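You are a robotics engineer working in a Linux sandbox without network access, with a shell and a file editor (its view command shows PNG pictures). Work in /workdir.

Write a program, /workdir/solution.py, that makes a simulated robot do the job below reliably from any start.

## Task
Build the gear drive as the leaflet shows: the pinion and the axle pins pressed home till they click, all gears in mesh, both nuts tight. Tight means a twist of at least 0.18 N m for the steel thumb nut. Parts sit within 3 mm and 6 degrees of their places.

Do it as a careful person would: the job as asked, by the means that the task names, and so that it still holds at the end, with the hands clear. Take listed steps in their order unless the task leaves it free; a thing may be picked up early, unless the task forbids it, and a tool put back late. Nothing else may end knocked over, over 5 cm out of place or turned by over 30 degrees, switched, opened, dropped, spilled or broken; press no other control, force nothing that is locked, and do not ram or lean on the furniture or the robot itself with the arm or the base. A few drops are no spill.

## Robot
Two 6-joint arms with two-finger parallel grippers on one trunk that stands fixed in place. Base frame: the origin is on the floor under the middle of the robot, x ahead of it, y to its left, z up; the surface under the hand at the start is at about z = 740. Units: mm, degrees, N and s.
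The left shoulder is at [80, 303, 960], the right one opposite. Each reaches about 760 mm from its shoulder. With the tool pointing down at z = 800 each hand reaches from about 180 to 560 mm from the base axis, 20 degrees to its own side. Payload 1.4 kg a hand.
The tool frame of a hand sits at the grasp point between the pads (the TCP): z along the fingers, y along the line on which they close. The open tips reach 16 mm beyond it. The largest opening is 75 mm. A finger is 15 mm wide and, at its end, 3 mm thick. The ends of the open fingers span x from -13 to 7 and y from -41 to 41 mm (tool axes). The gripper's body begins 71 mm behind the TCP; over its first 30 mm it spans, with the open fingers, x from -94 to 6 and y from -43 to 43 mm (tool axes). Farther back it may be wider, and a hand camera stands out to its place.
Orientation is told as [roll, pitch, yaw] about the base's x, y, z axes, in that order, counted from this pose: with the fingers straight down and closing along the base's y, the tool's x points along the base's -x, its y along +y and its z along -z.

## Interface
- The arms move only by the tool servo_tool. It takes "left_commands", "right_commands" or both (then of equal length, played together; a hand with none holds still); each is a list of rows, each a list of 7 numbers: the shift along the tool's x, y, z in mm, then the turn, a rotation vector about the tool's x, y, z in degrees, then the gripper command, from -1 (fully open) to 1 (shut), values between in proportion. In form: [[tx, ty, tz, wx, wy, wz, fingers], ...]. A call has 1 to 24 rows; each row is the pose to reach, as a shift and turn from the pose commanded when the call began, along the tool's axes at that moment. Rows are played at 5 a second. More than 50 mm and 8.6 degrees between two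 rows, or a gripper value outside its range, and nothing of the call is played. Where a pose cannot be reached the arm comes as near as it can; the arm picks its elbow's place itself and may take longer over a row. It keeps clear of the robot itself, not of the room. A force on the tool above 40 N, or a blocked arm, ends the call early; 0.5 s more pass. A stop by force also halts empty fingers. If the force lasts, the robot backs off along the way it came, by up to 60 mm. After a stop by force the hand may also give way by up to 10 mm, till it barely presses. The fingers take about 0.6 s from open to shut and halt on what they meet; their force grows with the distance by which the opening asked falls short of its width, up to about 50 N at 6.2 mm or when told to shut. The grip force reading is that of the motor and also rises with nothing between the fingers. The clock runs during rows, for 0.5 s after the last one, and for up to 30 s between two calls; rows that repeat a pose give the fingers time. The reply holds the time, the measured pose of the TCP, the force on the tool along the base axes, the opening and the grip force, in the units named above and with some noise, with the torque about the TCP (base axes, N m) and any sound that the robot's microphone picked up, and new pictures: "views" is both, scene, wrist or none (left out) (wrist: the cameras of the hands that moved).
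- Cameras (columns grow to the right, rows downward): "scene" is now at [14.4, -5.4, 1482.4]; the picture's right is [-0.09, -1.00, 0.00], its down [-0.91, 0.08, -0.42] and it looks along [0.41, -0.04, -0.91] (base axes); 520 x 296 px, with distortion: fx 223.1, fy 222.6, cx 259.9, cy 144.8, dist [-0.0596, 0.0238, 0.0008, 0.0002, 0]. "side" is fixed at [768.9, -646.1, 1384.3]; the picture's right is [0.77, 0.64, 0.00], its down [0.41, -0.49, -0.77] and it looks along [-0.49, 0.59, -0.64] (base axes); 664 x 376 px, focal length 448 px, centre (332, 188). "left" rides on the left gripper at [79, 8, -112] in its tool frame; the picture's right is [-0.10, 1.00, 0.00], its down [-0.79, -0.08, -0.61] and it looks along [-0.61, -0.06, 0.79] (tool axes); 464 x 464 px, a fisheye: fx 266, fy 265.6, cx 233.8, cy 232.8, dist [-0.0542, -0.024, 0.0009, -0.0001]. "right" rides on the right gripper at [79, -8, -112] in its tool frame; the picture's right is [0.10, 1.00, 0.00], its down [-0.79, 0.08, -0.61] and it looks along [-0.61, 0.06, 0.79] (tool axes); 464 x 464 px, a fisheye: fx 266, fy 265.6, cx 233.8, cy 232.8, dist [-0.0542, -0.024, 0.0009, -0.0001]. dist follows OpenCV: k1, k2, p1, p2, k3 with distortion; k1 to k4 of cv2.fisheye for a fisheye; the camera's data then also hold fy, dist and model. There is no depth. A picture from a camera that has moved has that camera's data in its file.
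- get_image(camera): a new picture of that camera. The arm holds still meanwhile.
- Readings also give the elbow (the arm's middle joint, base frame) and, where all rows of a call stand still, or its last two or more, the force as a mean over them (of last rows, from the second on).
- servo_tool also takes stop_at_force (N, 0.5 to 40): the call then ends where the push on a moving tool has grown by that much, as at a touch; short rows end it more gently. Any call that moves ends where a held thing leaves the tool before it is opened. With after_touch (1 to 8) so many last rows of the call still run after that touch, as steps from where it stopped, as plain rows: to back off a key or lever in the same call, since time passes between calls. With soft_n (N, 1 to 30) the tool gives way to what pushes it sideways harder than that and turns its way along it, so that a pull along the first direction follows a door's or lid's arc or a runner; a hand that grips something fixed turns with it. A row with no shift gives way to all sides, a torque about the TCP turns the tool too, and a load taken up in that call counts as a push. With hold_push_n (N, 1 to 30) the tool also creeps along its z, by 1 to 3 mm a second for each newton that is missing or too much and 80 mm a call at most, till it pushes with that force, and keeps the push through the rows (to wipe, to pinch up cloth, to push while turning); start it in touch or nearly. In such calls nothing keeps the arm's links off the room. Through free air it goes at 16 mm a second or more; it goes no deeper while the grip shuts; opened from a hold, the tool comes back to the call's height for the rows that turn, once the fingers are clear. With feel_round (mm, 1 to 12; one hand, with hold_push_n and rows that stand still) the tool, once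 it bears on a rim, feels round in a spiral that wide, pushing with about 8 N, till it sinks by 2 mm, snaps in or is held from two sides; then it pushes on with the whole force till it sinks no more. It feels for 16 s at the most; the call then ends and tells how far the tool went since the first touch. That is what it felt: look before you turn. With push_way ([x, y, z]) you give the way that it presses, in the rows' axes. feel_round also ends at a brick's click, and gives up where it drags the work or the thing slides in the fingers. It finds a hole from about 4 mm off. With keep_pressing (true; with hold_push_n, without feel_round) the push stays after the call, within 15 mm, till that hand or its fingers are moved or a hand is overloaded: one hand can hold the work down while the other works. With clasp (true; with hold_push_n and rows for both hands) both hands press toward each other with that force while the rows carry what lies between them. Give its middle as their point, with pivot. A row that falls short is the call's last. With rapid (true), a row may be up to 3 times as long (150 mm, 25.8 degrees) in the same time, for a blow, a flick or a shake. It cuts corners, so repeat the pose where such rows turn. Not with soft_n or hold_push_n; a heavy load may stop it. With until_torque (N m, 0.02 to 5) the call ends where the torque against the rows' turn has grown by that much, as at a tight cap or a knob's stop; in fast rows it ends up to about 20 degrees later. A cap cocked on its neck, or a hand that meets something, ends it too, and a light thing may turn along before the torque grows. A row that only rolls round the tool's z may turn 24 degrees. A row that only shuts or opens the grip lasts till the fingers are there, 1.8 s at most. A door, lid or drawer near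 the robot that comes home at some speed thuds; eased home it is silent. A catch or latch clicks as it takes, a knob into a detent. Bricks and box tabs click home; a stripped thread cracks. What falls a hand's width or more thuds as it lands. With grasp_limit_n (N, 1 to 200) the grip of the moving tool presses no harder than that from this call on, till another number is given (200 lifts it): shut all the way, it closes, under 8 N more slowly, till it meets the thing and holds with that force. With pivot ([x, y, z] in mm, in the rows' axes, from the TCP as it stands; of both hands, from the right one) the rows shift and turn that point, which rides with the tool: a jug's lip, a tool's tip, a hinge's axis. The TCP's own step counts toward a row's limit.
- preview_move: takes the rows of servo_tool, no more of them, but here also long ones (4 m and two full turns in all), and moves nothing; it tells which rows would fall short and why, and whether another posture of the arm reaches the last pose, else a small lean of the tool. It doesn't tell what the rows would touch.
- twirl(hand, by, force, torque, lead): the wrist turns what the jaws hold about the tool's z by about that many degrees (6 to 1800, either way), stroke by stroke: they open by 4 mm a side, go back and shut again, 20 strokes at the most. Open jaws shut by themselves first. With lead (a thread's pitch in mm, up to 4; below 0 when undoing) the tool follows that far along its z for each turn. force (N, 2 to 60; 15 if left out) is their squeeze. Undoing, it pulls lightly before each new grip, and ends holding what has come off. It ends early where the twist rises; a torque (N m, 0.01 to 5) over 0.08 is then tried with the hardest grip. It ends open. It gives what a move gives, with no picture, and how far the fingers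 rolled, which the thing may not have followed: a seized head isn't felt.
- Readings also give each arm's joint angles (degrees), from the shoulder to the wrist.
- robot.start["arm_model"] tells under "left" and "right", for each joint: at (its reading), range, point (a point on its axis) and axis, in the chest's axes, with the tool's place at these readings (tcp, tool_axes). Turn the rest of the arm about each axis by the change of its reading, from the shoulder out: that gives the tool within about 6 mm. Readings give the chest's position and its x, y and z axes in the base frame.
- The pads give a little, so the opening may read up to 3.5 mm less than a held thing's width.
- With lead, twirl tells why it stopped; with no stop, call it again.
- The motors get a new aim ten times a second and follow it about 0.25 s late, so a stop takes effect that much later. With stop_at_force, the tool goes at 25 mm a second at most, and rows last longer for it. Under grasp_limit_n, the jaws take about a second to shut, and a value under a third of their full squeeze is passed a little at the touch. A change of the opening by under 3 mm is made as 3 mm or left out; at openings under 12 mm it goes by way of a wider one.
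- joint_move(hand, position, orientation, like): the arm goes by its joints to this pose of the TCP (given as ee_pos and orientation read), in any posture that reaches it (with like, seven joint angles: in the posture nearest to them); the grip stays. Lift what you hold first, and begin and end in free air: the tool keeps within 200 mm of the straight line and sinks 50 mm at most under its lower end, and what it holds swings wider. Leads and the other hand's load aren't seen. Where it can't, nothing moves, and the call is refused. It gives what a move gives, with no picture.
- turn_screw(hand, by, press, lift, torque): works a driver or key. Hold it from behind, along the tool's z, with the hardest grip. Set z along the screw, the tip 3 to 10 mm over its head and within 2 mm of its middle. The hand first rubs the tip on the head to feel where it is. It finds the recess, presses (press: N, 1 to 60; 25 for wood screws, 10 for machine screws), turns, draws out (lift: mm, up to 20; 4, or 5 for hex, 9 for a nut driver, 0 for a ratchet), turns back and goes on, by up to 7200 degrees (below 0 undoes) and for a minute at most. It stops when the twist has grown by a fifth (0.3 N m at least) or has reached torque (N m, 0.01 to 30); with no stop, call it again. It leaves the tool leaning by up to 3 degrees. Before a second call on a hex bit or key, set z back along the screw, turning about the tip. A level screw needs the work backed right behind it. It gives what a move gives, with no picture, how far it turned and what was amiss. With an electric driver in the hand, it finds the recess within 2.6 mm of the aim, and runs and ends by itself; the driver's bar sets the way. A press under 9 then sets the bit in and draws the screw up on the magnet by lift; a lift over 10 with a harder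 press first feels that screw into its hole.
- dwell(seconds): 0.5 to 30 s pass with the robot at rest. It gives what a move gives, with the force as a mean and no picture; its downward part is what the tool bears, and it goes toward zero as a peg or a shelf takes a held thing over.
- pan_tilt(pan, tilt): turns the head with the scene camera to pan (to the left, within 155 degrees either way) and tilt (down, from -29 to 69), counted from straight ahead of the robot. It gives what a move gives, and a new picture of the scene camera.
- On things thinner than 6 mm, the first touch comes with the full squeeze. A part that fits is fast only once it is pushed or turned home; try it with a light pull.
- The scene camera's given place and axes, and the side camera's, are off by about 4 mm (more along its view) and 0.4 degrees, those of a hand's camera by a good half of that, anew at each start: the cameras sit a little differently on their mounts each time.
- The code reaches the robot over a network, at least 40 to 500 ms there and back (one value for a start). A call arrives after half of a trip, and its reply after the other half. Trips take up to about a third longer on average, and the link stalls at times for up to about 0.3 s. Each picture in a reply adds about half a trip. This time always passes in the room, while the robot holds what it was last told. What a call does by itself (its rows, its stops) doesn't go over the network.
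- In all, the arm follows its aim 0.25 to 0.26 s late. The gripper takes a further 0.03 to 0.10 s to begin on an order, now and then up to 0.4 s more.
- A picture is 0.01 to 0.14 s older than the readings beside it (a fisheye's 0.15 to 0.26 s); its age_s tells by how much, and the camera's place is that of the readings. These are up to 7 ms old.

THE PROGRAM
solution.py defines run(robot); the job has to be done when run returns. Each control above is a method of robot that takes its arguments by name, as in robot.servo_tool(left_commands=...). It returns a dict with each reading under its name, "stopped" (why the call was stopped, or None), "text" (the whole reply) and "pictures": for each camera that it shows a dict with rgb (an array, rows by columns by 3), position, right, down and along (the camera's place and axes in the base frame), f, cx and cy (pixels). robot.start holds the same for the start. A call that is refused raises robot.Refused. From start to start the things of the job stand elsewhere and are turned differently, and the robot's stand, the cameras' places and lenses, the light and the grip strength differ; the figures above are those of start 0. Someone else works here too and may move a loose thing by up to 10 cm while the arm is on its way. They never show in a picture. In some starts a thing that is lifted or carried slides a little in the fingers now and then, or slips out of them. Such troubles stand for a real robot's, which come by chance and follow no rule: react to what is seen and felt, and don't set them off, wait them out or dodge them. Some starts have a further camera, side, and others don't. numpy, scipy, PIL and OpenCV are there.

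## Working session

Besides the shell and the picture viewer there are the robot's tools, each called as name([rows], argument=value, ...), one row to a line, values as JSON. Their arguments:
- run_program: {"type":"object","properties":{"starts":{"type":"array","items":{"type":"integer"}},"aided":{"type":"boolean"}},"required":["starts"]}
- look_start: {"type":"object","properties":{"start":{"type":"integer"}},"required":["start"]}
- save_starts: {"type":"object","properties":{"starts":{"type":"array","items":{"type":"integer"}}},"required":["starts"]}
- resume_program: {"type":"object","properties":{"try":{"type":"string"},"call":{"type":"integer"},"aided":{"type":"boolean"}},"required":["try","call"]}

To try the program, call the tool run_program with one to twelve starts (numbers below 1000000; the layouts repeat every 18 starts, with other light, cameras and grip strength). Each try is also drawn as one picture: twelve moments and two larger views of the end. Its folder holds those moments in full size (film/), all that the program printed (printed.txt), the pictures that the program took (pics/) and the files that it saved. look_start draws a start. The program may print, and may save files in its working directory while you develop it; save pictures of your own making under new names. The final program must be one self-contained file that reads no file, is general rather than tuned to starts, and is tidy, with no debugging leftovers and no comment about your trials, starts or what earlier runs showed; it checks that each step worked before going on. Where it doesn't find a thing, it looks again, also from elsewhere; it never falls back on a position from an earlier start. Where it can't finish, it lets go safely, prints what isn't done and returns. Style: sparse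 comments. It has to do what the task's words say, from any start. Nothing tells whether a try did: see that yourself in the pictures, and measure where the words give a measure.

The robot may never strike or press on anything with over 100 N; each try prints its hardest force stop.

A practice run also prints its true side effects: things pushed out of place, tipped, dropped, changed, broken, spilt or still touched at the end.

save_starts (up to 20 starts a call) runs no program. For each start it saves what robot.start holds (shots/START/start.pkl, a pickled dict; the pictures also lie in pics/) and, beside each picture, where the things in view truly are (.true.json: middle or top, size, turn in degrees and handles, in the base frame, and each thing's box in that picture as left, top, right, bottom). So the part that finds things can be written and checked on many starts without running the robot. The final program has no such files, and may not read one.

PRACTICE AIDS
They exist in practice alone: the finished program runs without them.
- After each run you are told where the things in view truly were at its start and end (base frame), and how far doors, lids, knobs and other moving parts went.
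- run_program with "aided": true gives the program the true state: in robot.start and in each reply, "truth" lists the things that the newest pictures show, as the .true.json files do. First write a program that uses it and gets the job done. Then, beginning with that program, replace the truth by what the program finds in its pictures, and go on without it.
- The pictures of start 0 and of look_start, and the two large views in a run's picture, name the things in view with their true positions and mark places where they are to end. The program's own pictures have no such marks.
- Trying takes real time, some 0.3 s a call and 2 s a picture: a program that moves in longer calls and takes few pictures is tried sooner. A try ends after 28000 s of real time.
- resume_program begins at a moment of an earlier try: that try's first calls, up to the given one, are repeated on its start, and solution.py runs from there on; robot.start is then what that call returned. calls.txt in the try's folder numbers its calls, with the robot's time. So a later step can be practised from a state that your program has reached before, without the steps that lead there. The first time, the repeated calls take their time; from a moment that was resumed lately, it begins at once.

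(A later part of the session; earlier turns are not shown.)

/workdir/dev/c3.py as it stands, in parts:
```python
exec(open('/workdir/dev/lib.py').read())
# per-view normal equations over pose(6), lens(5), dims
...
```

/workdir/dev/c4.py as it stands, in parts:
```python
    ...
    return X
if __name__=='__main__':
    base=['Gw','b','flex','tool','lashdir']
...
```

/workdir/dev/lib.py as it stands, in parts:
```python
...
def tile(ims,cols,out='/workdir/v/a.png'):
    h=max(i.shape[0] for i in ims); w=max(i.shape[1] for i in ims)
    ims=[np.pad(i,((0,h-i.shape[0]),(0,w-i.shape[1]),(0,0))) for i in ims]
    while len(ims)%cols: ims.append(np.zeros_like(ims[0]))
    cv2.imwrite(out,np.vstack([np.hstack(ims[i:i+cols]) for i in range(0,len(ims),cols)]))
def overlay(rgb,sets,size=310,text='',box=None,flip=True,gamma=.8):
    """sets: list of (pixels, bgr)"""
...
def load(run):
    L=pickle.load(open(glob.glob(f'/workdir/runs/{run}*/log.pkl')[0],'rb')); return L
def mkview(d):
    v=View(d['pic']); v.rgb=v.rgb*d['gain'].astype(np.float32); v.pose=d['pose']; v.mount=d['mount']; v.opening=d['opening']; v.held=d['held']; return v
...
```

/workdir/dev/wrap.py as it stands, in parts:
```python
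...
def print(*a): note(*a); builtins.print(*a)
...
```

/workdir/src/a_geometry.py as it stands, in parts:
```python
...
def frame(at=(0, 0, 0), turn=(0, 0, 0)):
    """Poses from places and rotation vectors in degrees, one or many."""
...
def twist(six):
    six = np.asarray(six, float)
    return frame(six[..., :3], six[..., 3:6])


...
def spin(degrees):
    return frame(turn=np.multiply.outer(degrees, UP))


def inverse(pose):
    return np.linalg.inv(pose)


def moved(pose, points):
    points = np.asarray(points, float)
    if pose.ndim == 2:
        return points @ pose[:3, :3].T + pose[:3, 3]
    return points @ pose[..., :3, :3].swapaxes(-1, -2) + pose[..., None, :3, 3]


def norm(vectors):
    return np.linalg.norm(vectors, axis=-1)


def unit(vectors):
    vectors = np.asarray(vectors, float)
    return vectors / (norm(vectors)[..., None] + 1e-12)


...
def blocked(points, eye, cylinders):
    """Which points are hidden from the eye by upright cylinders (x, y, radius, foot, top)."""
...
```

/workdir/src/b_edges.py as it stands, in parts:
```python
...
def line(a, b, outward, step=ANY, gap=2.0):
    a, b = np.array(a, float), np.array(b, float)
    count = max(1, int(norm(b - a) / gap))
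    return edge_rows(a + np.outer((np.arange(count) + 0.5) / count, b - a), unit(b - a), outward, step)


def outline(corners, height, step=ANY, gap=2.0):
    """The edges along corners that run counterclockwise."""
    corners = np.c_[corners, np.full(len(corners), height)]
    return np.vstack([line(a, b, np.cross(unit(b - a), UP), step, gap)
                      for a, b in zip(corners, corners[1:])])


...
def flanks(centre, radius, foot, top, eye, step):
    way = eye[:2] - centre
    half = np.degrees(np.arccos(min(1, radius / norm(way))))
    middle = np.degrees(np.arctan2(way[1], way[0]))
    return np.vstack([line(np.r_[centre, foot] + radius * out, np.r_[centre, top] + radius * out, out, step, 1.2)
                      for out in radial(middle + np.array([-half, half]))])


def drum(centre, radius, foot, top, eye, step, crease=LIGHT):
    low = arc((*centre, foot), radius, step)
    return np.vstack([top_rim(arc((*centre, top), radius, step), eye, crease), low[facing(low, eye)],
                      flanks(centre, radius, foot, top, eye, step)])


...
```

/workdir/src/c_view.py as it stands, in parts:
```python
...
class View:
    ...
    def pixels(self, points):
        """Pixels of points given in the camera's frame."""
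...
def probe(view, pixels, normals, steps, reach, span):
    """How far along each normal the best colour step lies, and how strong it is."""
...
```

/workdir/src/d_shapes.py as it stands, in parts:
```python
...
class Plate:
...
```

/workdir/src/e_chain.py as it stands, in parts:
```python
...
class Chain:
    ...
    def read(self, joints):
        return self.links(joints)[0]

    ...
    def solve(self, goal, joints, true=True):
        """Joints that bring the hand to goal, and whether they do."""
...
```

run_program(starts=[0,4,9])

```text
start 0: the program ran to its end; ended at 521 s after 121 calls; force stops 0; side effects: none; picture: runs/012_start0/film.png
truly, at the start (base frame, mm): red gear motor middle [278.0, -335.0, 767.0], turned -74.0 degrees; yellow spacer middle [171.0, 101.0, 755.0], turned -55.0 degrees; yellow gear middle [451.0, 53.0, 765.0], turned -70.0 degrees; orange spacer middle [543.0, -79.0, 759.0], turned -168.0 degrees; orange gear middle [292.0, 261.0, 761.0], turned -123.0 degrees; blue spacer middle [252.0, 40.0, 763.0], turned 8.0 degrees; blue gear middle [444.0, -84.0, 757.0], turned 132.0 degrees; black sleeve middle [480.0, 185.0, 779.0], turned 30.0 degrees; black sleeve middle [258.0, 123.0, 779.0], turned 178.0 degrees; bridge bar middle [220.0, -110.0, 764.0], turned -90.0 degrees; white pinion middle [494.0, -274.0, 758.0], turned -71.0 degrees; axle pin middle [340.0, -310.0, 783.0], turned -90.0 degrees; axle pin middle [340.0, -360.0, 783.0], turned -90.0 degrees; axle pin middle [340.0, -410.0, 783.0], turned -90.0 degrees; steel thumb nut middle [406.0, -423.0, 755.0], turned 0.0 degrees; steel thumb nut middle [240.0, -448.0, 755.0], turned 70.0 degrees
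truly, at the end (base frame, mm): red gear motor middle [278.0, -335.0, 767.0], turned -74.0 degrees; yellow spacer middle [171.0, 101.0, 755.0], turned -55.0 degrees; yellow gear middle [451.0, 53.0, 765.0], turned -70.0 degrees; orange spacer middle [543.0, -79.0, 759.0], turned -168.0 degrees; orange gear middle [292.0, 261.0, 761.0], turned -123.0 degrees; blue spacer middle [252.0, 40.0, 763.0], turned 8.0 degrees; blue gear middle [444.0, -84.0, 757.0], turned 132.0 degrees; black sleeve middle [480.0, 185.0, 779.0], turned 30.0 degrees; black sleeve middle [258.0, 123.0, 779.0], turned 178.0 degrees; bridge bar middle [220.0, -110.0, 764.0], turned -90.0 degrees; white pinion middle [494.0, -274.0, 758.0], turned -71.0 degrees; axle pin middle [340.0, -310.0, 783.0], turned -90.0 degrees; axle pin middle [340.0, -360.0, 783.0], turned -90.0 degrees; axle pin middle [340.0, -410.0, 783.0], turned -90.0 degrees; steel thumb nut middle [406.0, -423.0, 755.0], turned 0.0 degrees; steel thumb nut middle [240.0, -448.0, 755.0], turned 70.0 degrees

start 4: the program ran to its end; ended at 544 s after 129 calls; force stops 0; side effects: none; picture: runs/012_start4/film.png
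truly, at the start (base frame, mm): red gear motor middle [386.0, -363.0, 767.0], turned 148.0 degrees; yellow spacer middle [241.0, 368.0, 755.0], turned 148.0 degrees; yellow gear middle [404.0, 396.0, 765.0], turned -153.0 degrees; orange spacer middle [271.0, -3.0, 759.0], turned 116.0 degrees; orange gear middle [425.0, 224.0, 761.0], turned 141.0 degrees; blue spacer middle [470.0, 314.0, 763.0], turned -160.0 degrees; blue gear middle [514.0, 109.0, 757.0], turned -142.0 degrees; black sleeve middle [301.0, 437.0, 779.0], turned -46.0 degrees; black sleeve middle [412.0, 139.0, 779.0], turned -140.0 degrees; bridge bar middle [220.0, 40.0, 764.0], turned -90.0 degrees; white pinion middle [418.0, 34.0, 758.0], turned -58.0 degrees; axle pin middle [340.0, -160.0, 783.0], turned -90.0 degrees; axle pin middle [340.0, -210.0, 783.0], turned -90.0 degrees; axle pin middle [340.0, -260.0, 783.0], turned -90.0 degrees; steel thumb nut middle [185.0, -144.0, 755.0], turned -29.0 degrees; steel thumb nut middle [539.0, -192.0, 755.0], turned -101.0 degrees
truly, at the end (base frame, mm): red gear motor middle [386.0, -363.0, 767.0], turned 148.0 degrees; yellow spacer middle [241.0, 368.0, 755.0], turned 148.0 degrees; yellow gear middle [404.0, 396.0, 765.0], turned -153.0 degrees; orange spacer middle [271.0, -3.0, 759.0], turned 116.0 degrees; orange gear middle [425.0, 224.0, 761.0], turned 141.0 degrees; blue spacer middle [470.0, 314.0, 763.0], turned -160.0 degrees; blue gear middle [514.0, 109.0, 757.0], turned -142.0 degrees; black sleeve middle [301.0, 437.0, 779.0], turned -46.0 degrees; black sleeve middle [412.0, 139.0, 779.0], turned -140.0 degrees; bridge bar middle [220.0, 40.0, 764.0], turned -90.0 degrees; white pinion middle [418.0, 34.0, 758.0],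 turned -58.0 degrees; axle pin middle [340.0, -160.0, 783.0], turned -90.0 degrees; axle pin middle [340.0, -210.0, 783.0], turned -90.0 degrees; axle pin middle [340.0, -260.0, 783.0], turned -90.0 degrees; steel thumb nut middle [185.0, -144.0, 755.0], turned -29.0 degrees; steel thumb nut middle [539.0, -192.0, 755.0], turned -101.0 degrees

start 9: the program ran to its end; ended at 594 s after 135 calls; force stops 0; side effects: none; picture: runs/012_start9/film.png
truly, at the start (base frame, mm): red gear motor middle [271.0, -174.0, 767.0], turned -21.0 degrees; yellow spacer middle [523.0, 192.0, 755.0], turned 40.0 degrees; yellow gear middle [522.0, 107.0, 765.0], turned 69.0 degrees; orange spacer middle [312.0, 51.0, 759.0], turned -32.0 degrees; orange gear middle [361.0, 253.0, 761.0], turned -101.0 degrees; blue spacer middle [352.0, 391.0, 763.0], turned -141.0 degrees; blue gear middle [420.0, 392.0, 757.0], turned -125.0 degrees; black sleeve middle [506.0, 302.0, 779.0], turned 95.0 degrees; black sleeve middle [418.0, 291.0, 779.0], turned -66.0 degrees; bridge bar middle [270.0, 40.0, 764.0], turned -90.0 degrees; white pinion middle [528.0, -284.0, 758.0], turned -111.0 degrees; axle pin middle [390.0, -160.0, 783.0], turned -90.0 degrees; axle pin middle [390.0, -210.0, 783.0], turned -90.0 degrees; axle pin middle [390.0, -260.0, 783.0], turned -90.0 degrees; steel thumb nut middle [334.0, -258.0, 755.0], turned -60.0 degrees; steel thumb nut middle [475.0, -13.0, 755.0], turned -151.0 degrees
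truly, at the end (base frame, mm): red gear motor middle [271.0, -174.0, 767.0], turned -21.0 degrees; yellow spacer middle [523.0, 192.0, 755.0], turned 40.0 degrees; yellow gear middle [522.0, 107.0, 765.0], turned 69.0 degrees; orange spacer middle [312.0, 51.0, 759.0], turned -32.0 degrees; orange gear middle [361.0, 253.0, 761.0], turned -101.0 degrees; blue spacer middle [352.0, 391.0, 763.0], turned -141.0 degrees; blue gear middle [420.0, 392.0, 757.0], turned -125.0 degrees; black sleeve middle [506.0, 302.0, 779.0], turned 95.0 degrees; black sleeve middle [418.0, 291.0, 779.0], turned -66.0 degrees; bridge bar middle [270.0, 40.0, 764.0], turned -90.0 degrees; white pinion middle [528.0, -284.0, 758.0], turned -111.0 degrees; axle pin middle [390.0, -160.0, 783.0], turned -90.0 degrees; axle pin middle [390.0, -210.0, 783.0], turned -90.0 degrees; axle pin middle [390.0, -260.0, 783.0], turned -90.0 degrees; steel thumb nut middle [334.0, -258.0, 755.0], turned -60.0 degrees; steel thumb nut middle [475.0, -13.0, 755.0], turned -151.0 degrees
```

```bash
cd /workdir && cat > dev/d1.py <<'E'
exec(open('/workdir/dev/lib.py').read())
class Motor:
    name='red motor'
    def __init__(s,p): s.p=p; s.cylinders=[(0,0,p['r'],0,p['top']),(p['sx'],0,p['sr'],p['top'],p['stop'])]
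    def edges(s,eye,coarse):
        p=s.p; rim=drum((0,0),p['r'],0,p['top'],eye,RED); a=abs(np.degrees(np.arctan2(rim[:,1],rim[:,0])))
        rim=rim[(a>36)&(abs(a-90)>22)]
        rows=[rim,arc((0,0,p['dz']),p['dr'],-np.array(RED))]
        for sg in(-1,1):
            rows+=[line((24,sg*p['w1'],p['z1']),(p['x1'],sg*p['w1'],p['z1']),(0,sg,0),LIGHT,1.2),line((p['x1']+1,sg*p['w2'],p['z2']),(p['x2'],sg*p['w2'],p['z2']),(0,sg,0),LIGHT,1.2)]
            E=[(p['e1'],24),(p['e2'],p['ey']),(-p['e2'],p['ey']),(-p['e1'],24)]
            rows+=[outline(np.array(E)*sg,p['ez'],ANY,1.2)]
        rows+=[line((p['x2'],-p['w2'],p['z2']),(p['x2'],p['w2'],p['z2']),(1,0,0),LIGHT,1.2),arc((p['sx'],0,p['stop']),p['sr'],LIGHT,gap=.8),arc((p['sx'],0,p['bz']),p['br'],(-1.2,.4,.4),gap=.8)]
        e=np.vstack(rows); return e[~blocked(e[:,:3],eye,s.cylinders)]
class Bar:
    name='bar'
    def __init__(s,p): s.p=p; s.cylinders=[]
    def edges(s,eye,coarse):
        p=s.p; w,l,z=p['w'],p['l'],p['z']
        rows=[outline([(l,-w),(l,w),(-l,w),(-l,-w),(l,-w)],z,ANY),arc((p['dx'],p['dy'],z),p['dr'],RED)]
        for k,r in zip('abcde',('r1','r1','r2','r2','r2')): rows.append(arc((p[k],0,z),p[r],ANY))
        return np.vstack(rows)
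def mkcog(teeth,radius,foot,top,eye,step,p,pre):
    TOOTH.update(depth=p[pre+'d'],root=p[pre+'r'],tip=p[pre+'t']); return cog(teeth,radius,foot,top,eye,step)
class Lv:
    def __init__(s,p,levels,step,crease=LIGHT,bore=True):
        s.p,s.step,s.crease,s.bore=p,step,crease,bore; g=lambda k:p[k] if isinstance(k,str) else k
        s.levels=[tuple(g(k) for k in l) for l in levels]; s.cylinders=[(0,0,r-(3.5 if t else 0),f,h) for r,f,h,t in s.levels]
    def edges(s,eye,coarse):
        rows=[]
        for r,f,h,t in s.levels:
            if t and not coarse:
                if f>0:
                    e=mkcog(t,r,f,h,moved(spin(-s.p.get('ph',0)),eye),LIGHT,s.p,'s'); e=e[e[:,2]>f]; R=spin(s.p.get('ph',0)); rows.append(np.c_[moved(R,e[:,:3]),moved(R,e[:,3:6]),moved(R,e[:,6:9]),e[:,9:]])
                else: rows.append(mkcog(t,r,f,h,eye,s.step,s.p,'t'))
            elif not(t and f>0): rows.append(drum((0,0),r-(2 if t else 0),f,h,eye,s.step,s.crease))
        if 'bore' in s.p and not coarse: rows.append(arc((0,0,s.levels[-1][2]),s.p['bore'],DARK))
        e=np.vstack(rows); e=e[~blocked(e[:,:3],eye,s.cylinders)]
        e[blocked(e[:,:3],2*e[:,:3]-eye,s.cylinders)&(e[:,9:]==s.step).all(1),9:]=ANY
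        return e
T26=dict(td=4.5,tr=1.8,tt=.6); T10=dict(sd=4.5,sr=1.7,st=.4)
SH={'red gear motor':(Motor,dict(r=24.5,top=21,dz=21.3,dr=20,sx=-14,sr=3,stop=36,bz=24,br=4.5,w1=13.3,w2=11.5,x1=30,x2=41,z1=19,z2=18,e1=8,e2=3,ey=33,ez=21),360),
 'bridge bar':(Bar,dict(w=11,l=128,z=18,dx=100,dy=0,dr=4,a=-115,b=115,c=-.28,d=-36.88,e=-73.48,r1=4.7,r2=4.7),0),
 'white pinion':(lambda p:Lv(p,[('R',0,'h1',10),('hub','h1','H',0)],LIGHT),dict(R=12,h1=10,hub=7,H=19,td=4.5,tr=1.7,tt=.4),36),
 'yellow gear':(lambda p:Lv(p,[('R',0,'h1',26),('r','h1','h2',10),('hub','h2','H',0)],YELLOW),dict(R=28,h1=6,r=12,h2=16,hub=7,H=32,bore=4.3,ph=0,**T26,**T10),180),
 'orange gear':(lambda p:Lv(p,[('R',0,'h1',26),('r','h1','h2',10),('hub','h2','H',0)],ORANGE),dict(R=28,h1=6,r=12,h2=16,hub=7,H=24,bore=4.3,ph=0,**T26,**T10),180),
 'blue gear':(lambda p:Lv(p,[('R',0,'h1',26),('hub','h2','H',0)],BLUE),dict(R=28,h1=6,h2=13,hub=16,H=16,bore=4.3,**T26),360/26),
 'black sleeve':(lambda p:Lv(p,[('R',0,'H',0)],DARK),dict(R=8,H=59,bore=4.6),0),
 'steel thumb nut':(lambda p:Lv(p,[('r',0,'h',0),('R','h','H',0)],GREY,ANY),dict(r=8,h=4,R=13.25,H=13,bore=4),0),
 'axle pin':(lambda p:Lv(p,[('R',0,'h',0),('r','h','H',0)],ANY,ANY),dict(R=12,h=12,r=4,H=69),0)}
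for c,st,h in(('yellow',YELLOW,12),('orange',ORANGE,20),('blue',BLUE,28)): SH[c+' spacer']=(lambda p,st=st:Lv(p,[('R',0,'H',0)],st),dict(R=7,H=h,bore=4.4),0)
import os
def fitdims(name,show=True,fixed=()):
    make,p0,per=SH[name]; p=dict(p0); obs=[]
    for run in('012_start0','012_start4','012_start9'):
        for d in load(run)['views']:
            if d.get('target',[''])[0]==name: obs.append(d)
    V=[]
    for d in obs:
        v=mkview(d); _,c,yaw=d['target']; base=frame((c[0],c[1],0),(0,0,yaw))
        if 'motor' in name: base=base@spin(MY)@frame((-11.5,0,0))
        if 'bar' in name: base=frame((c[0],c[1],0))
        cov=np.diag([2,2,.6,.15,.15,1 if per or 'bar' in name else 1e-3])**2
        f=fit(v,make(p).edges,lambda x:inverse(v.pose)@base@twist(x),cov,reach=6); V.append([v,base,f.values,cov,f])
    keys=[k for k in p if k not in fixed]; n=len(keys)
    for it in range(8):
        H=np.eye(n)/1.5**2; g=-np.array([p[k]-p0[k] for k in keys])/1.5**2; sh=make(p)
        if 'ph' in keys: i=keys.index('ph'); H[i,i]=1e-3; g[i]=0
        alt=[make({**p,k:p[k]+.02}) for k in keys]
        for o in V:
            v,base,x,cov,_=o; pl=lambda x:inverse(v.pose)@base@twist(x); f=fit(v,sh.edges,pl,cov,x,reach=2.01); o[2]=x=f.values; o[4]=f
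            if f.share<.35: continue
            M=pl(x); eye=inverse(M)[:3,3]; E=f.edges; P=lambda X,M=M:v.pixels(moved(M,X)); X=E[:,:3]; uv=P(X)
            nn=unit(P(X+.1*E[:,3:6])-uv)[:,::-1]*(-1,1); nn*=np.sign(((P(X+.1*E[:,6:9])-uv)*nn).sum(1))[:,None]
            s_,st=probe(v,uv,nn,E[:,9:],3 if it<3 else 2,1); w=np.where(st>4,np.minimum(st/20,1),0)/(1+(s_/(1.5 if it<3 else .6))**2)**2/.7**2
            J=[((P(X,pl(x+e*1e-3))-uv)*nn).sum(1)/1e-3 for e in np.eye(6)]+[np.ones(len(E))]
            for a in alt:
                E2=a.edges(eye,False); dd=norm(X[:,None]-E2[None,:,:3]); j=dd.argmin(1); D=(E2[j,:3]-X); D-=E[:,3:6]*(D*E[:,3:6]).sum(1)[:,None]; D[norm(D)>.05]=0
                J.append(((P(X+D)-uv)*nn).sum(1)/.02)
            J=np.array(J).T; A=J.T@(J*w[:,None]); b=J.T@(w*s_); A[:6,:6]+=np.linalg.inv(cov); b[:6]-=np.linalg.solve(cov,x); A[6,6]+=.15**-2
            S=A[7:,:7]@np.linalg.inv(A[:7,:7]); H+=A[7:,7:]-S@A[:7,7:]; g+=b[7:]-S@b[:7]
        for k,dv in zip(keys,np.linalg.solve(H,g)): p[k]+=dv
    sd=np.sqrt(np.diag(np.linalg.inv(H))); print(name,' '.join(f'{k}={p[k]:.2f}({s:.2f})' for k,s in zip(keys,sd))); X=np.array([o[2] for o in V]); print('   share',np.array([o[4].share for o in V]),'z',X[:,2],'yaw',X[:,5].round(0))
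    ims=[]
    for v,base,x,cov,f in V:
        px=v.pixels(moved(inverse(v.pose)@base@twist(x),f.edges[:,:3]))
        if len(px): ims.append(overlay(v.rgb,[(px[f.hits],(0,255,0)),(px[~f.hits],(0,0,255))],size=380))
    return ims
MY=0
if __name__=='__main__':
    out=[]
    for a in sys.argv[1:]:
        for name in SH:
            if name.endswith(a): ims=fitdims(name); out+=[ims[i] for i in np.linspace(0,len(ims)-1,4).astype(int)]
    tile(out,4)
E
python3 dev/d1.py motor bar pinion
```

```text
red gear motor r=24.70(0.06) top=17.66(0.20) dz=18.08(0.19) dr=19.69(0.05) sx=-14.00(0.06) sr=2.86(0.06) stop=33.45(0.21) bz=19.86(0.24) br=5.31(0.06) w1=13.59(0.08) w2=11.97(0.06) x1=30.00(1.50) x2=40.23(0.09) z1=17.33(0.28) z2=16.62(0.22) e1=8.13(0.09) e2=4.33(0.10) ey=33.77(0.09) ez=17.97(0.20)
   share [0.91 0.79 0.9  0.86 0.78 0.94 0.9  0.93 0.85] z [ 0.03  0.08 -0.04  0.08 -0.03  0.38 -0.23 -0.05 -0.39] yaw [-0.  0. -0. -0. -0. -0. -0. -0. -0.]
bridge bar w=11.28(0.05) l=128.53(0.47) z=16.44(0.56) dx=100.01(1.42) dy=0.79(1.21) dr=3.23(1.16) a=-114.30(0.42) b=114.28(0.42) c=-0.33(0.11) d=-36.95(0.17) e=-73.54(0.28) r1=4.24(0.05) r2=4.29(0.04)
   share [0.96 0.93 0.91 0.95 1.   0.95 1.   0.94 0.96 0.96 0.95 0.94 0.99] z [ 0.34  0.08  0.07  0.27  0.02  0.38 -0.23 -0.31 -0.06 -0.31 -0.05 -0.22 -0.14] yaw [-0.  0. -0. -0. -0. -0. -0.  0. -0. -0.  0. -0. -0.]
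white pinion R=11.53(0.09) h1=8.30(0.60) hub=6.91(0.05) H=16.46(0.57) td=3.52(0.38) tr=2.17(1.11) tt=0.57(0.95)
   share [0.84 0.68 0.77 0.85 0.77 0.62 0.85 0.82 0.7 ] z [-0.05 -0.04  0.01 -0.03  0.02  0.01 -0.13  0.06 -0.06] yaw [-0. -0. -0. -0.  0. -0.  0.  0.  0.]
```

View /workdir/v/a.png

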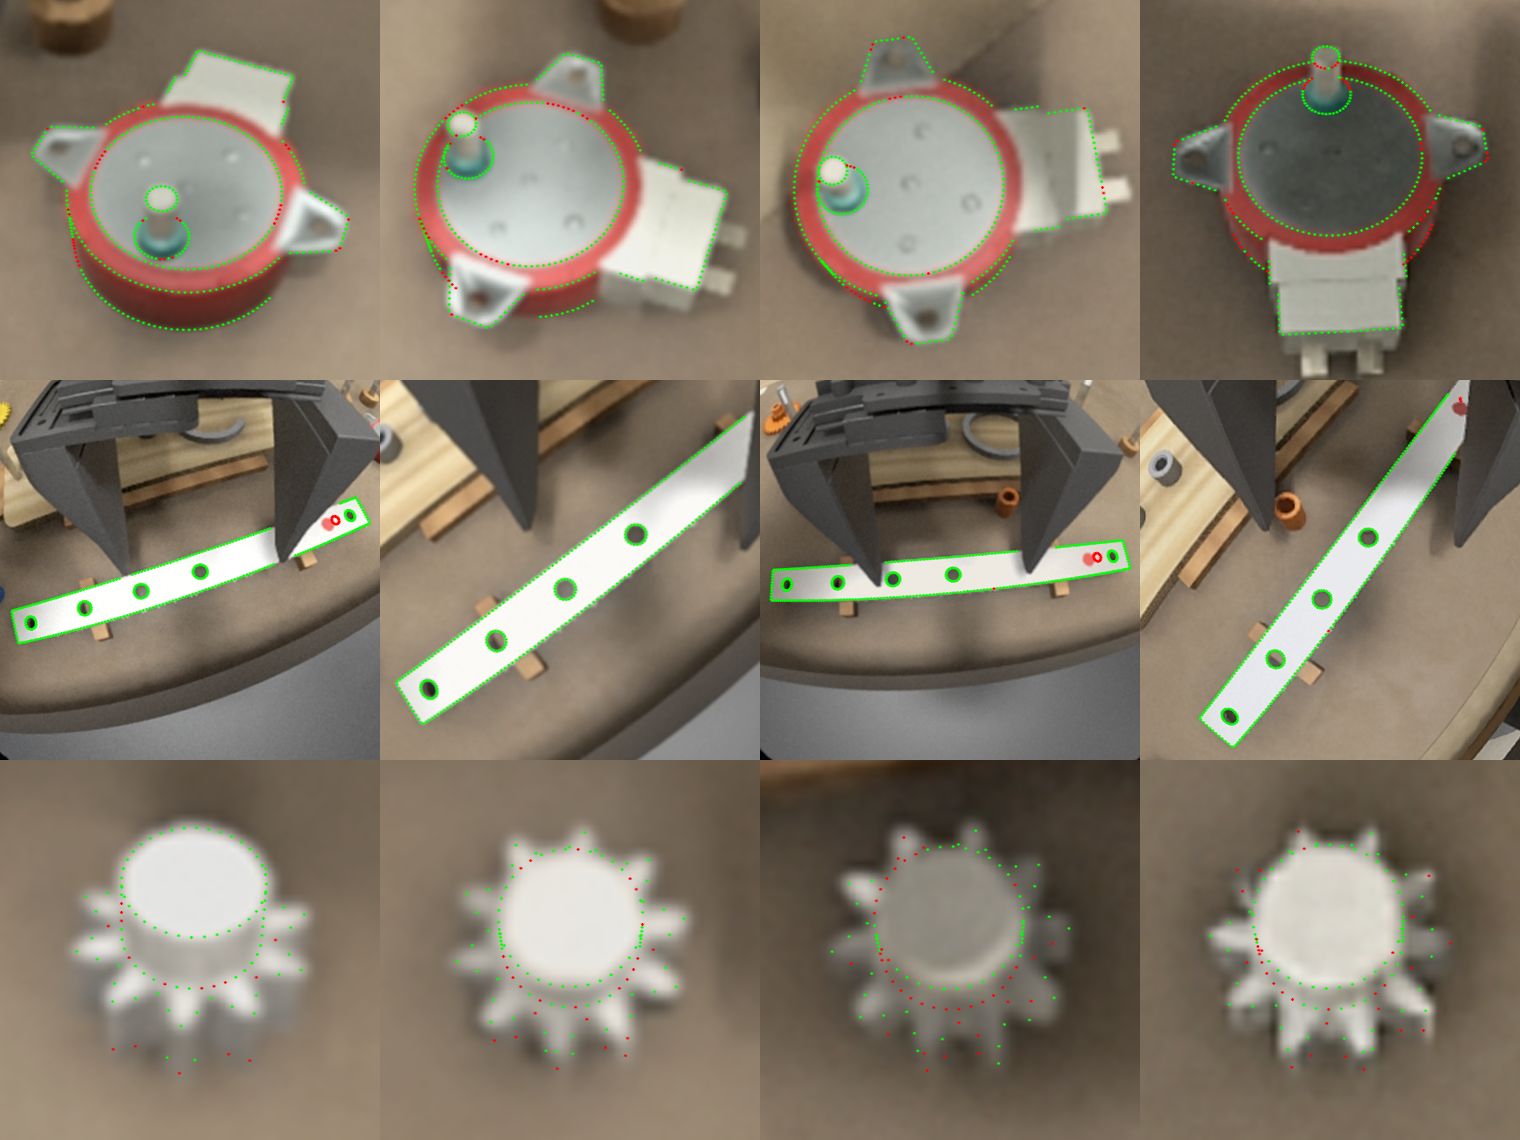

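```bash
cd /workdir && python3 - <<'E'
s=open('dev/d1.py').read()
s=s.replace("dx=100,","dx=92,")
s=s.replace("base=frame((c[0],c[1],0),(0,0,yaw))","base=frame((c[0],c[1],Z0),(0,0,yaw))").replace("base=frame((c[0],c[1],0))","base=frame((c[0],c[1],Z0))")
s=s.replace("cov=np.diag([2,2,.6,","cov=np.diag([2,2,ZS,").replace("MY=0\n","MY=0; Z0=float(os.environ.get('Z0',0)); ZS=float(os.environ.get('ZS',.6))\n")
s=s.replace("ims=fitdims(name);","ims=fitdims(name,fixed=('H','stop','z','x1') if os.environ.get('FIX') else ());")
open('dev/d1.py','w').write(s)
E
FIX=1 ZS=3 Z0=-1 python3 dev/d1.py motor bar pinion gear
```

```text
red gear motor r=24.68(0.12) top=20.21(0.15) dz=20.61(0.15) dr=19.64(0.09) sx=-13.98(0.07) sr=2.85(0.06) bz=22.28(0.20) br=5.29(0.06) w1=13.58(0.09) w2=11.96(0.08) x2=40.15(0.18) z1=19.73(0.27) z2=19.10(0.20) e1=8.10(0.11) e2=4.37(0.10) ey=33.72(0.15) ez=20.50(0.16)
   share [0.8  0.78 0.88 0.82 0.77 0.89 0.83 0.92 0.84] z [-0.62 -0.6  -0.99 -0.92 -0.96  0.31 -1.67 -1.02 -2.09] yaw [-0.  0.  0. -0. -0. -0. -0. -0. -0.]
bridge bar w=11.27(0.05) l=128.36(0.47) dx=92.23(0.35) dy=0.06(0.05) dr=4.73(0.05) a=-114.14(0.42) b=114.12(0.42) c=-0.33(0.12) d=-36.90(0.17) e=-73.45(0.28) r1=4.25(0.05) r2=4.29(0.04)
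   share [1.   0.96 0.98 1.   1.   0.99 1.   1.   1.   1.   1.   0.99 1.  ] z [ 0.11 -0.38 -0.18  0.08 -0.28  0.14 -0.73 -0.8  -0.42 -0.75 -0.38 -0.63 -0.54] yaw [-0.  0. -0.  0. -0. -0. -0.  0. -0. -0.  0. -0. -0.]
white pinion R=11.48(0.10) h1=10.80(0.15) hub=6.89(0.06) td=3.54(0.38) tr=2.18(1.11) tt=0.59(0.95)
   share [0.83 0.69 0.8  0.8  0.77 0.65 0.85 0.8  0.71] z [-1.39 -1.16 -0.18 -1.23 -0.21 -0.11 -2.03  0.43 -1.43] yaw [-0. -0. -0. -0.  0. -0.  0.  0.  0.]
yellow gear R=27.93(0.25) h1=5.84(0.17) r=11.00(0.15) h2=15.10(0.19) hub=6.85(0.05) bore=3.94(0.05) ph=-0.05(0.50) td=4.16(0.22) tr=-1.15(0.06) tt=-2.39(0.10) sd=3.23(0.40) sr=2.09(1.13) st=0.37(0.93)
   share [0.73 0.71 0.77 0.7  0.75 0.7  0.73 0.76 0.73] z [ 0.15  0.14 -0.35  0.54 -0.07 -0.13 -0.49 -2.52 -0.74] yaw [-0.  0. -0. -0. -0.  0. -0. -1. -0.]
orange gear R=27.52(0.20) h1=5.93(0.14) r=11.16(0.15) h2=14.83(0.16) hub=6.90(0.06) bore=3.95(0.05) ph=-0.10(0.41) td=3.74(0.20) tr=-1.02(1.08) tt=-2.46(1.03) sd=3.41(0.40) sr=2.08(1.12) st=0.43(0.94)
   share [0.62 0.75 0.7  0.63 0.73 0.7  0.59 0.72 0.69] z [ 0.91 -0.   -0.58 -0.18 -1.32 -0.98 -0.01 -0.95 -1.16] yaw [ 0.  0.  0. -0. -0. -0.  0. -0.  0.]
blue gear R=25.55(0.20) h1=6.64(0.11) h2=15.69(0.13) hub=15.71(0.09) bore=3.92(0.06) td=1.78(0.21) tr=-0.37(1.13) tt=-2.47(0.97)
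   share [0.61 0.68 0.78 0.63 0.69 0.75 0.6  0.76 0.71] z [ 0.95 -0.71 -2.63 -0.04 -1.17 -1.5   1.16 -0.31 -0.72] yaw [-0. -0. -0. -0.  0. -0.  0.  0.  0.]
```

View /workdir/v/a.png

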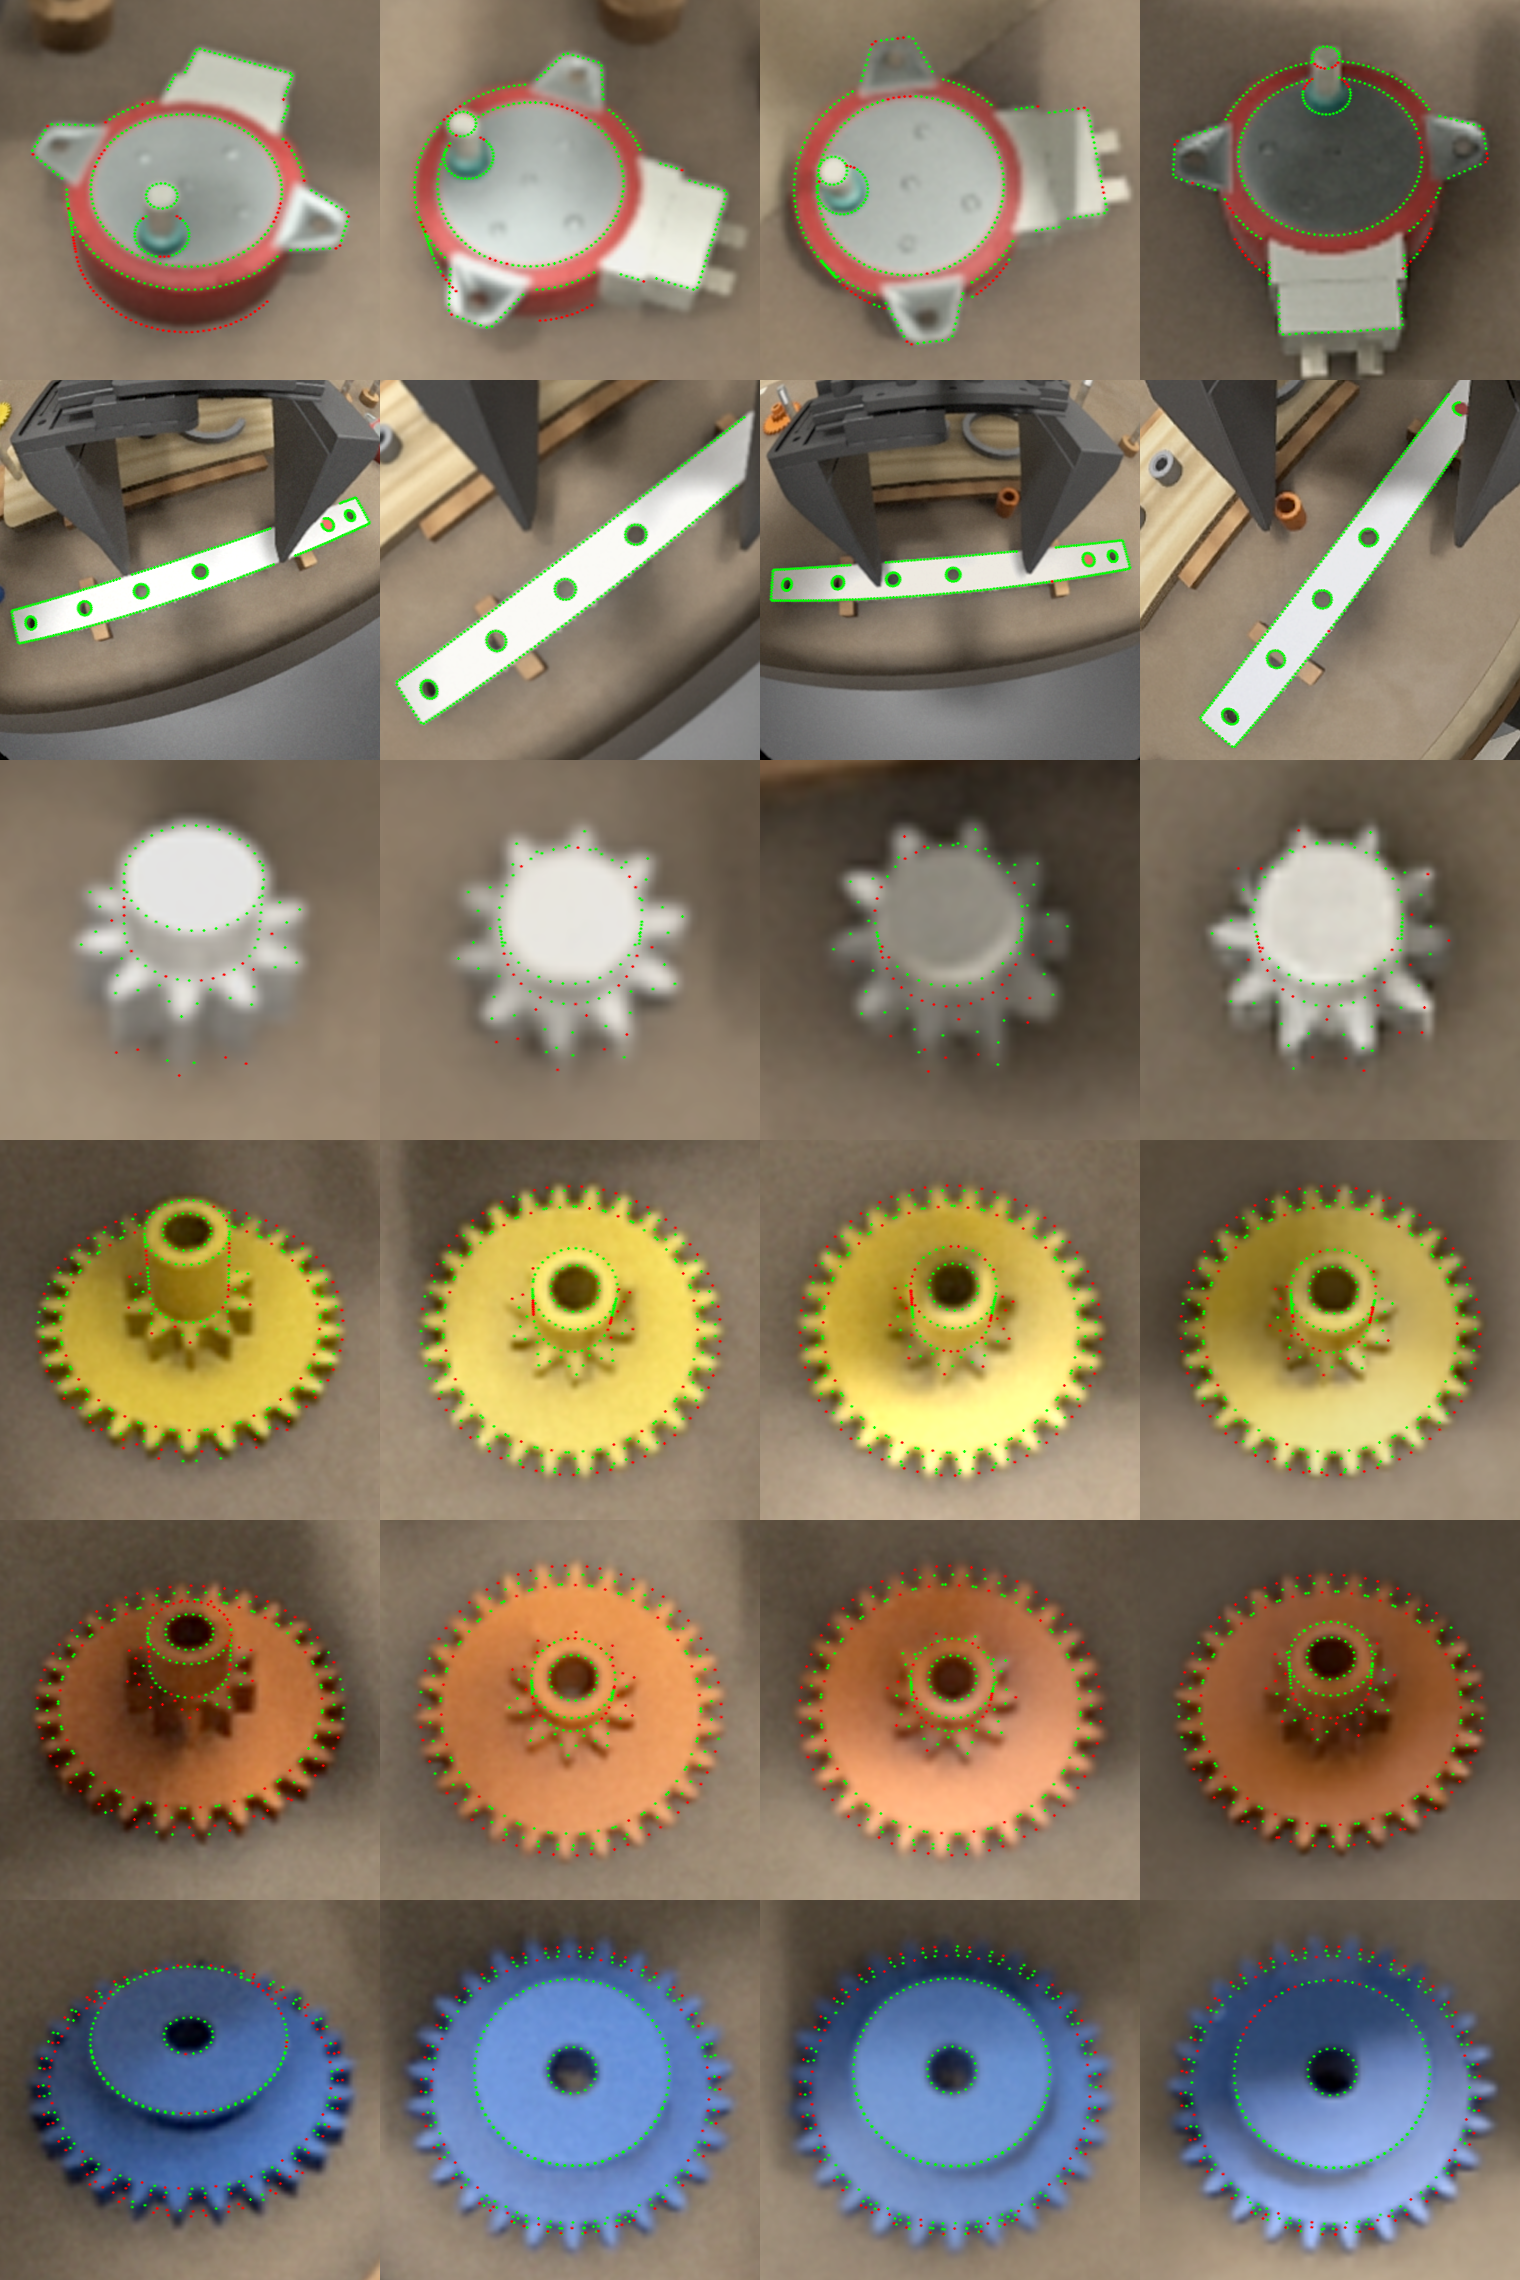

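```bash
cd /workdir && python3 - <<'E'
s=open('dev/d1.py').read()
s=s.replace("        if 'bar' in name: base","        if name.endswith('gear'): base=base@spin(180/26)\n        if 'bar' in name: base").replace("ph=0,","ph=-6.92,")
s=s.replace("rim=drum((0,0),p['r'],0,p['top'],eye,RED);","rim=drum((0,0),p['r'],p['f'],p['top'],eye,RED);").replace("dict(r=24.5,","dict(f=1,r=24.5,")
s=s.replace("size=380","size=300").replace("0,len(ims)-1,4)","0,len(ims)-1,5)").replace("tile(out,4)","tile(out,5)")
s=s.replace("import os\n","""class Stud:
    def __init__(s,p): s.p=p
    def edges(s,eye,coarse):
        p=s.p; rows=[Plate().edges(eye,coarse)]
        for k in 'ab': rows+=[flanks(np.array([p[k],0]),p['r'],12,70,eye,ANY),flanks(np.array([p[k],0]),p['rt'],76,p['top']-1,eye,ANY),arc((p[k],0,p['top']),p['rr'],ANY,gap=.8)]
        return np.vstack(rows)
SH['stud']=(Stud,dict(a=-114.1,b=114.1,r=4,rt=4,top=93,rr=3.5),0)
import os
""")
s=s.replace("if d.get('target',[''])[0]==name: obs.append(d)","if d.get('target',[''])[0]==name: obs.append(d)\n            elif name=='stud' and 'target' not in d: obs.append(dict(d,target=('',(0,0),0)))")
s=s.replace("        if 'bar' in name: base","        if name=='stud': base=np.eye(4)\n        if 'bar' in name: base")
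open('dev/d1.py','w').write(s)
E
FIX=1 ZS=1 Z0=-1.6 python3 dev/d1.py motor gear spacer stud | grep -v share; FIX=1 ZS=1 Z0=-1.6 python3 dev/d1.py sleeve nut pin 'blue spacer'
```

```text
red gear motor f=3.21(0.26) r=24.57(0.07) top=20.33(0.15) dz=20.74(0.14) dr=19.57(0.06) sx=-13.93(0.06) sr=2.85(0.06) bz=22.42(0.19) br=5.27(0.06) w1=13.52(0.08) w2=11.90(0.07) x2=39.99(0.11) z1=19.89(0.26) z2=19.26(0.19) e1=8.04(0.10) e2=4.30(0.10) ey=33.58(0.11) ez=20.62(0.16)
yellow gear R=27.35(0.08) h1=5.73(0.14) r=11.07(0.15) h2=15.07(0.18) hub=6.89(0.05) bore=3.97(0.05) ph=-7.02(0.52) td=3.47(0.15) tr=2.10(1.08) tt=0.78(1.03) sd=3.29(0.40) sr=2.13(1.11) st=0.34(0.92)
orange gear R=27.42(0.08) h1=5.80(0.11) r=11.27(0.14) h2=14.83(0.15) hub=6.92(0.05) bore=3.97(0.05) ph=-7.00(0.41) td=3.78(0.14) tr=2.06(1.07) tt=0.78(1.05) sd=3.46(0.40) sr=2.08(1.11) st=0.45(0.95)
blue gear R=27.21(0.08) h1=6.00(0.09) h2=15.53(0.14) hub=15.72(0.05) bore=3.93(0.05) td=3.60(0.06) tr=1.87(0.06) tt=0.77(0.06)
yellow spacer R=7.08(0.05) bore=4.31(0.06)
orange spacer R=6.95(0.04) bore=4.26(0.06)
blue spacer R=6.95(0.04) bore=4.27(0.05)
stud a=-114.04(0.04) b=114.28(0.04) r=3.96(0.01) rt=3.89(0.03) top=92.06(0.05) rr=2.92(0.02)
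 0.93 0.86 0.93 0.9  0.93 0.84 0.85 0.88 0.95 0.88 0.87 0.94 0.93 0.87 0.86] z [ 0.14 -0.14  0.05  0.01 -0.01  0.39 -0.09 -0.15  0.19  0.03 -0.13  0.    0.01 -0.1   0.32 -0.38  0.38  0.13 -0.04 -0.09  0.43  0.02 -0.38  0.18  0.1   0.13  0.15 -0.1
 -0.06  0.22  0.17 -0.15  0.03  0.35 -0.02 -0.02  0.55  0.26  0.31  0.07 -0.07 -0.06  0.26 -0.16 -0.22 -0.16 -0.13 -0.26] yaw [ 0. -0. -0.  0.  0. -0.  0. -0. -0. -0. -0. -0. -0. -0. -0. -0.  0. -0. -0. -0. -0.  0.  0.  0.  0. -0. -0. -0. -0. -0. -0. -0. -0. -0.  0. -0. -0.  0. -0. -0.  0. -0.
 -0. -0. -0. -0. -0. -0.]
black sleeve R=7.71(0.03) bore=4.55(0.06)
   share [0.93 0.51 0.59 0.9  0.91 0.46 0.8  0.3  0.58 0.93 0.42 0.44 0.96 0.31 0.62 0.91 0.58 0.49] z [-0.06 -0.01  0.04  0.29  0.22 -0.13  0.19  0.07  0.11 -0.33  0.06 -0.08  0.03  0.03  0.07  0.02  0.1  -0.02] yaw [ 0.  0.  0. -0.  0.  0. -0. -0.  0. -0. -0.  0. -0. -0. -0.  0. -0. -0.]
steel thumb nut r=8.00(1.50) h=4.62(0.17) R=13.66(0.04) bore=4.11(0.05)
   share [0.73 0.71 0.66 0.72 0.62 0.81 0.73 0.8  0.75 0.73 0.76 0.72 0.68 0.81 0.72] z [ 0.18  0.43 -0.06  0.17  0.15 -0.   -0.26 -0.13  0.1  -0.34  0.34 -0.11 -0.48 -0.05 -0.66] yaw [ 0.  0.  0.  0.  0.  0.  0. -0.  0. -0.  0.  0.  0. -0.  0.]
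axle pin R=11.17(0.06) h=13.02(0.25) r=4.19(0.05)
   share [0.62 0.62 0.6  0.76 0.59 0.68 0.67 0.62 0.71] z [ 0.2   0.01 -0.01 -0.06 -0.01  0.1   0.26 -0.07 -0.07] yaw [ 0.  0. -0. -0.  0. -0. -0. -0.  0.]
blue spacer R=6.95(0.04) bore=4.27(0.05)
   share [0.97 0.96 0.86 0.98 0.93 0.97 0.99 0.93 0.9 ] z [-0.11 -0.11 -0.06 -0.42  0.14  0.02 -0.15  0.09  0.01] yaw [-0. -0. -0.  0. -0.  0.  0.  0.  0.]
```

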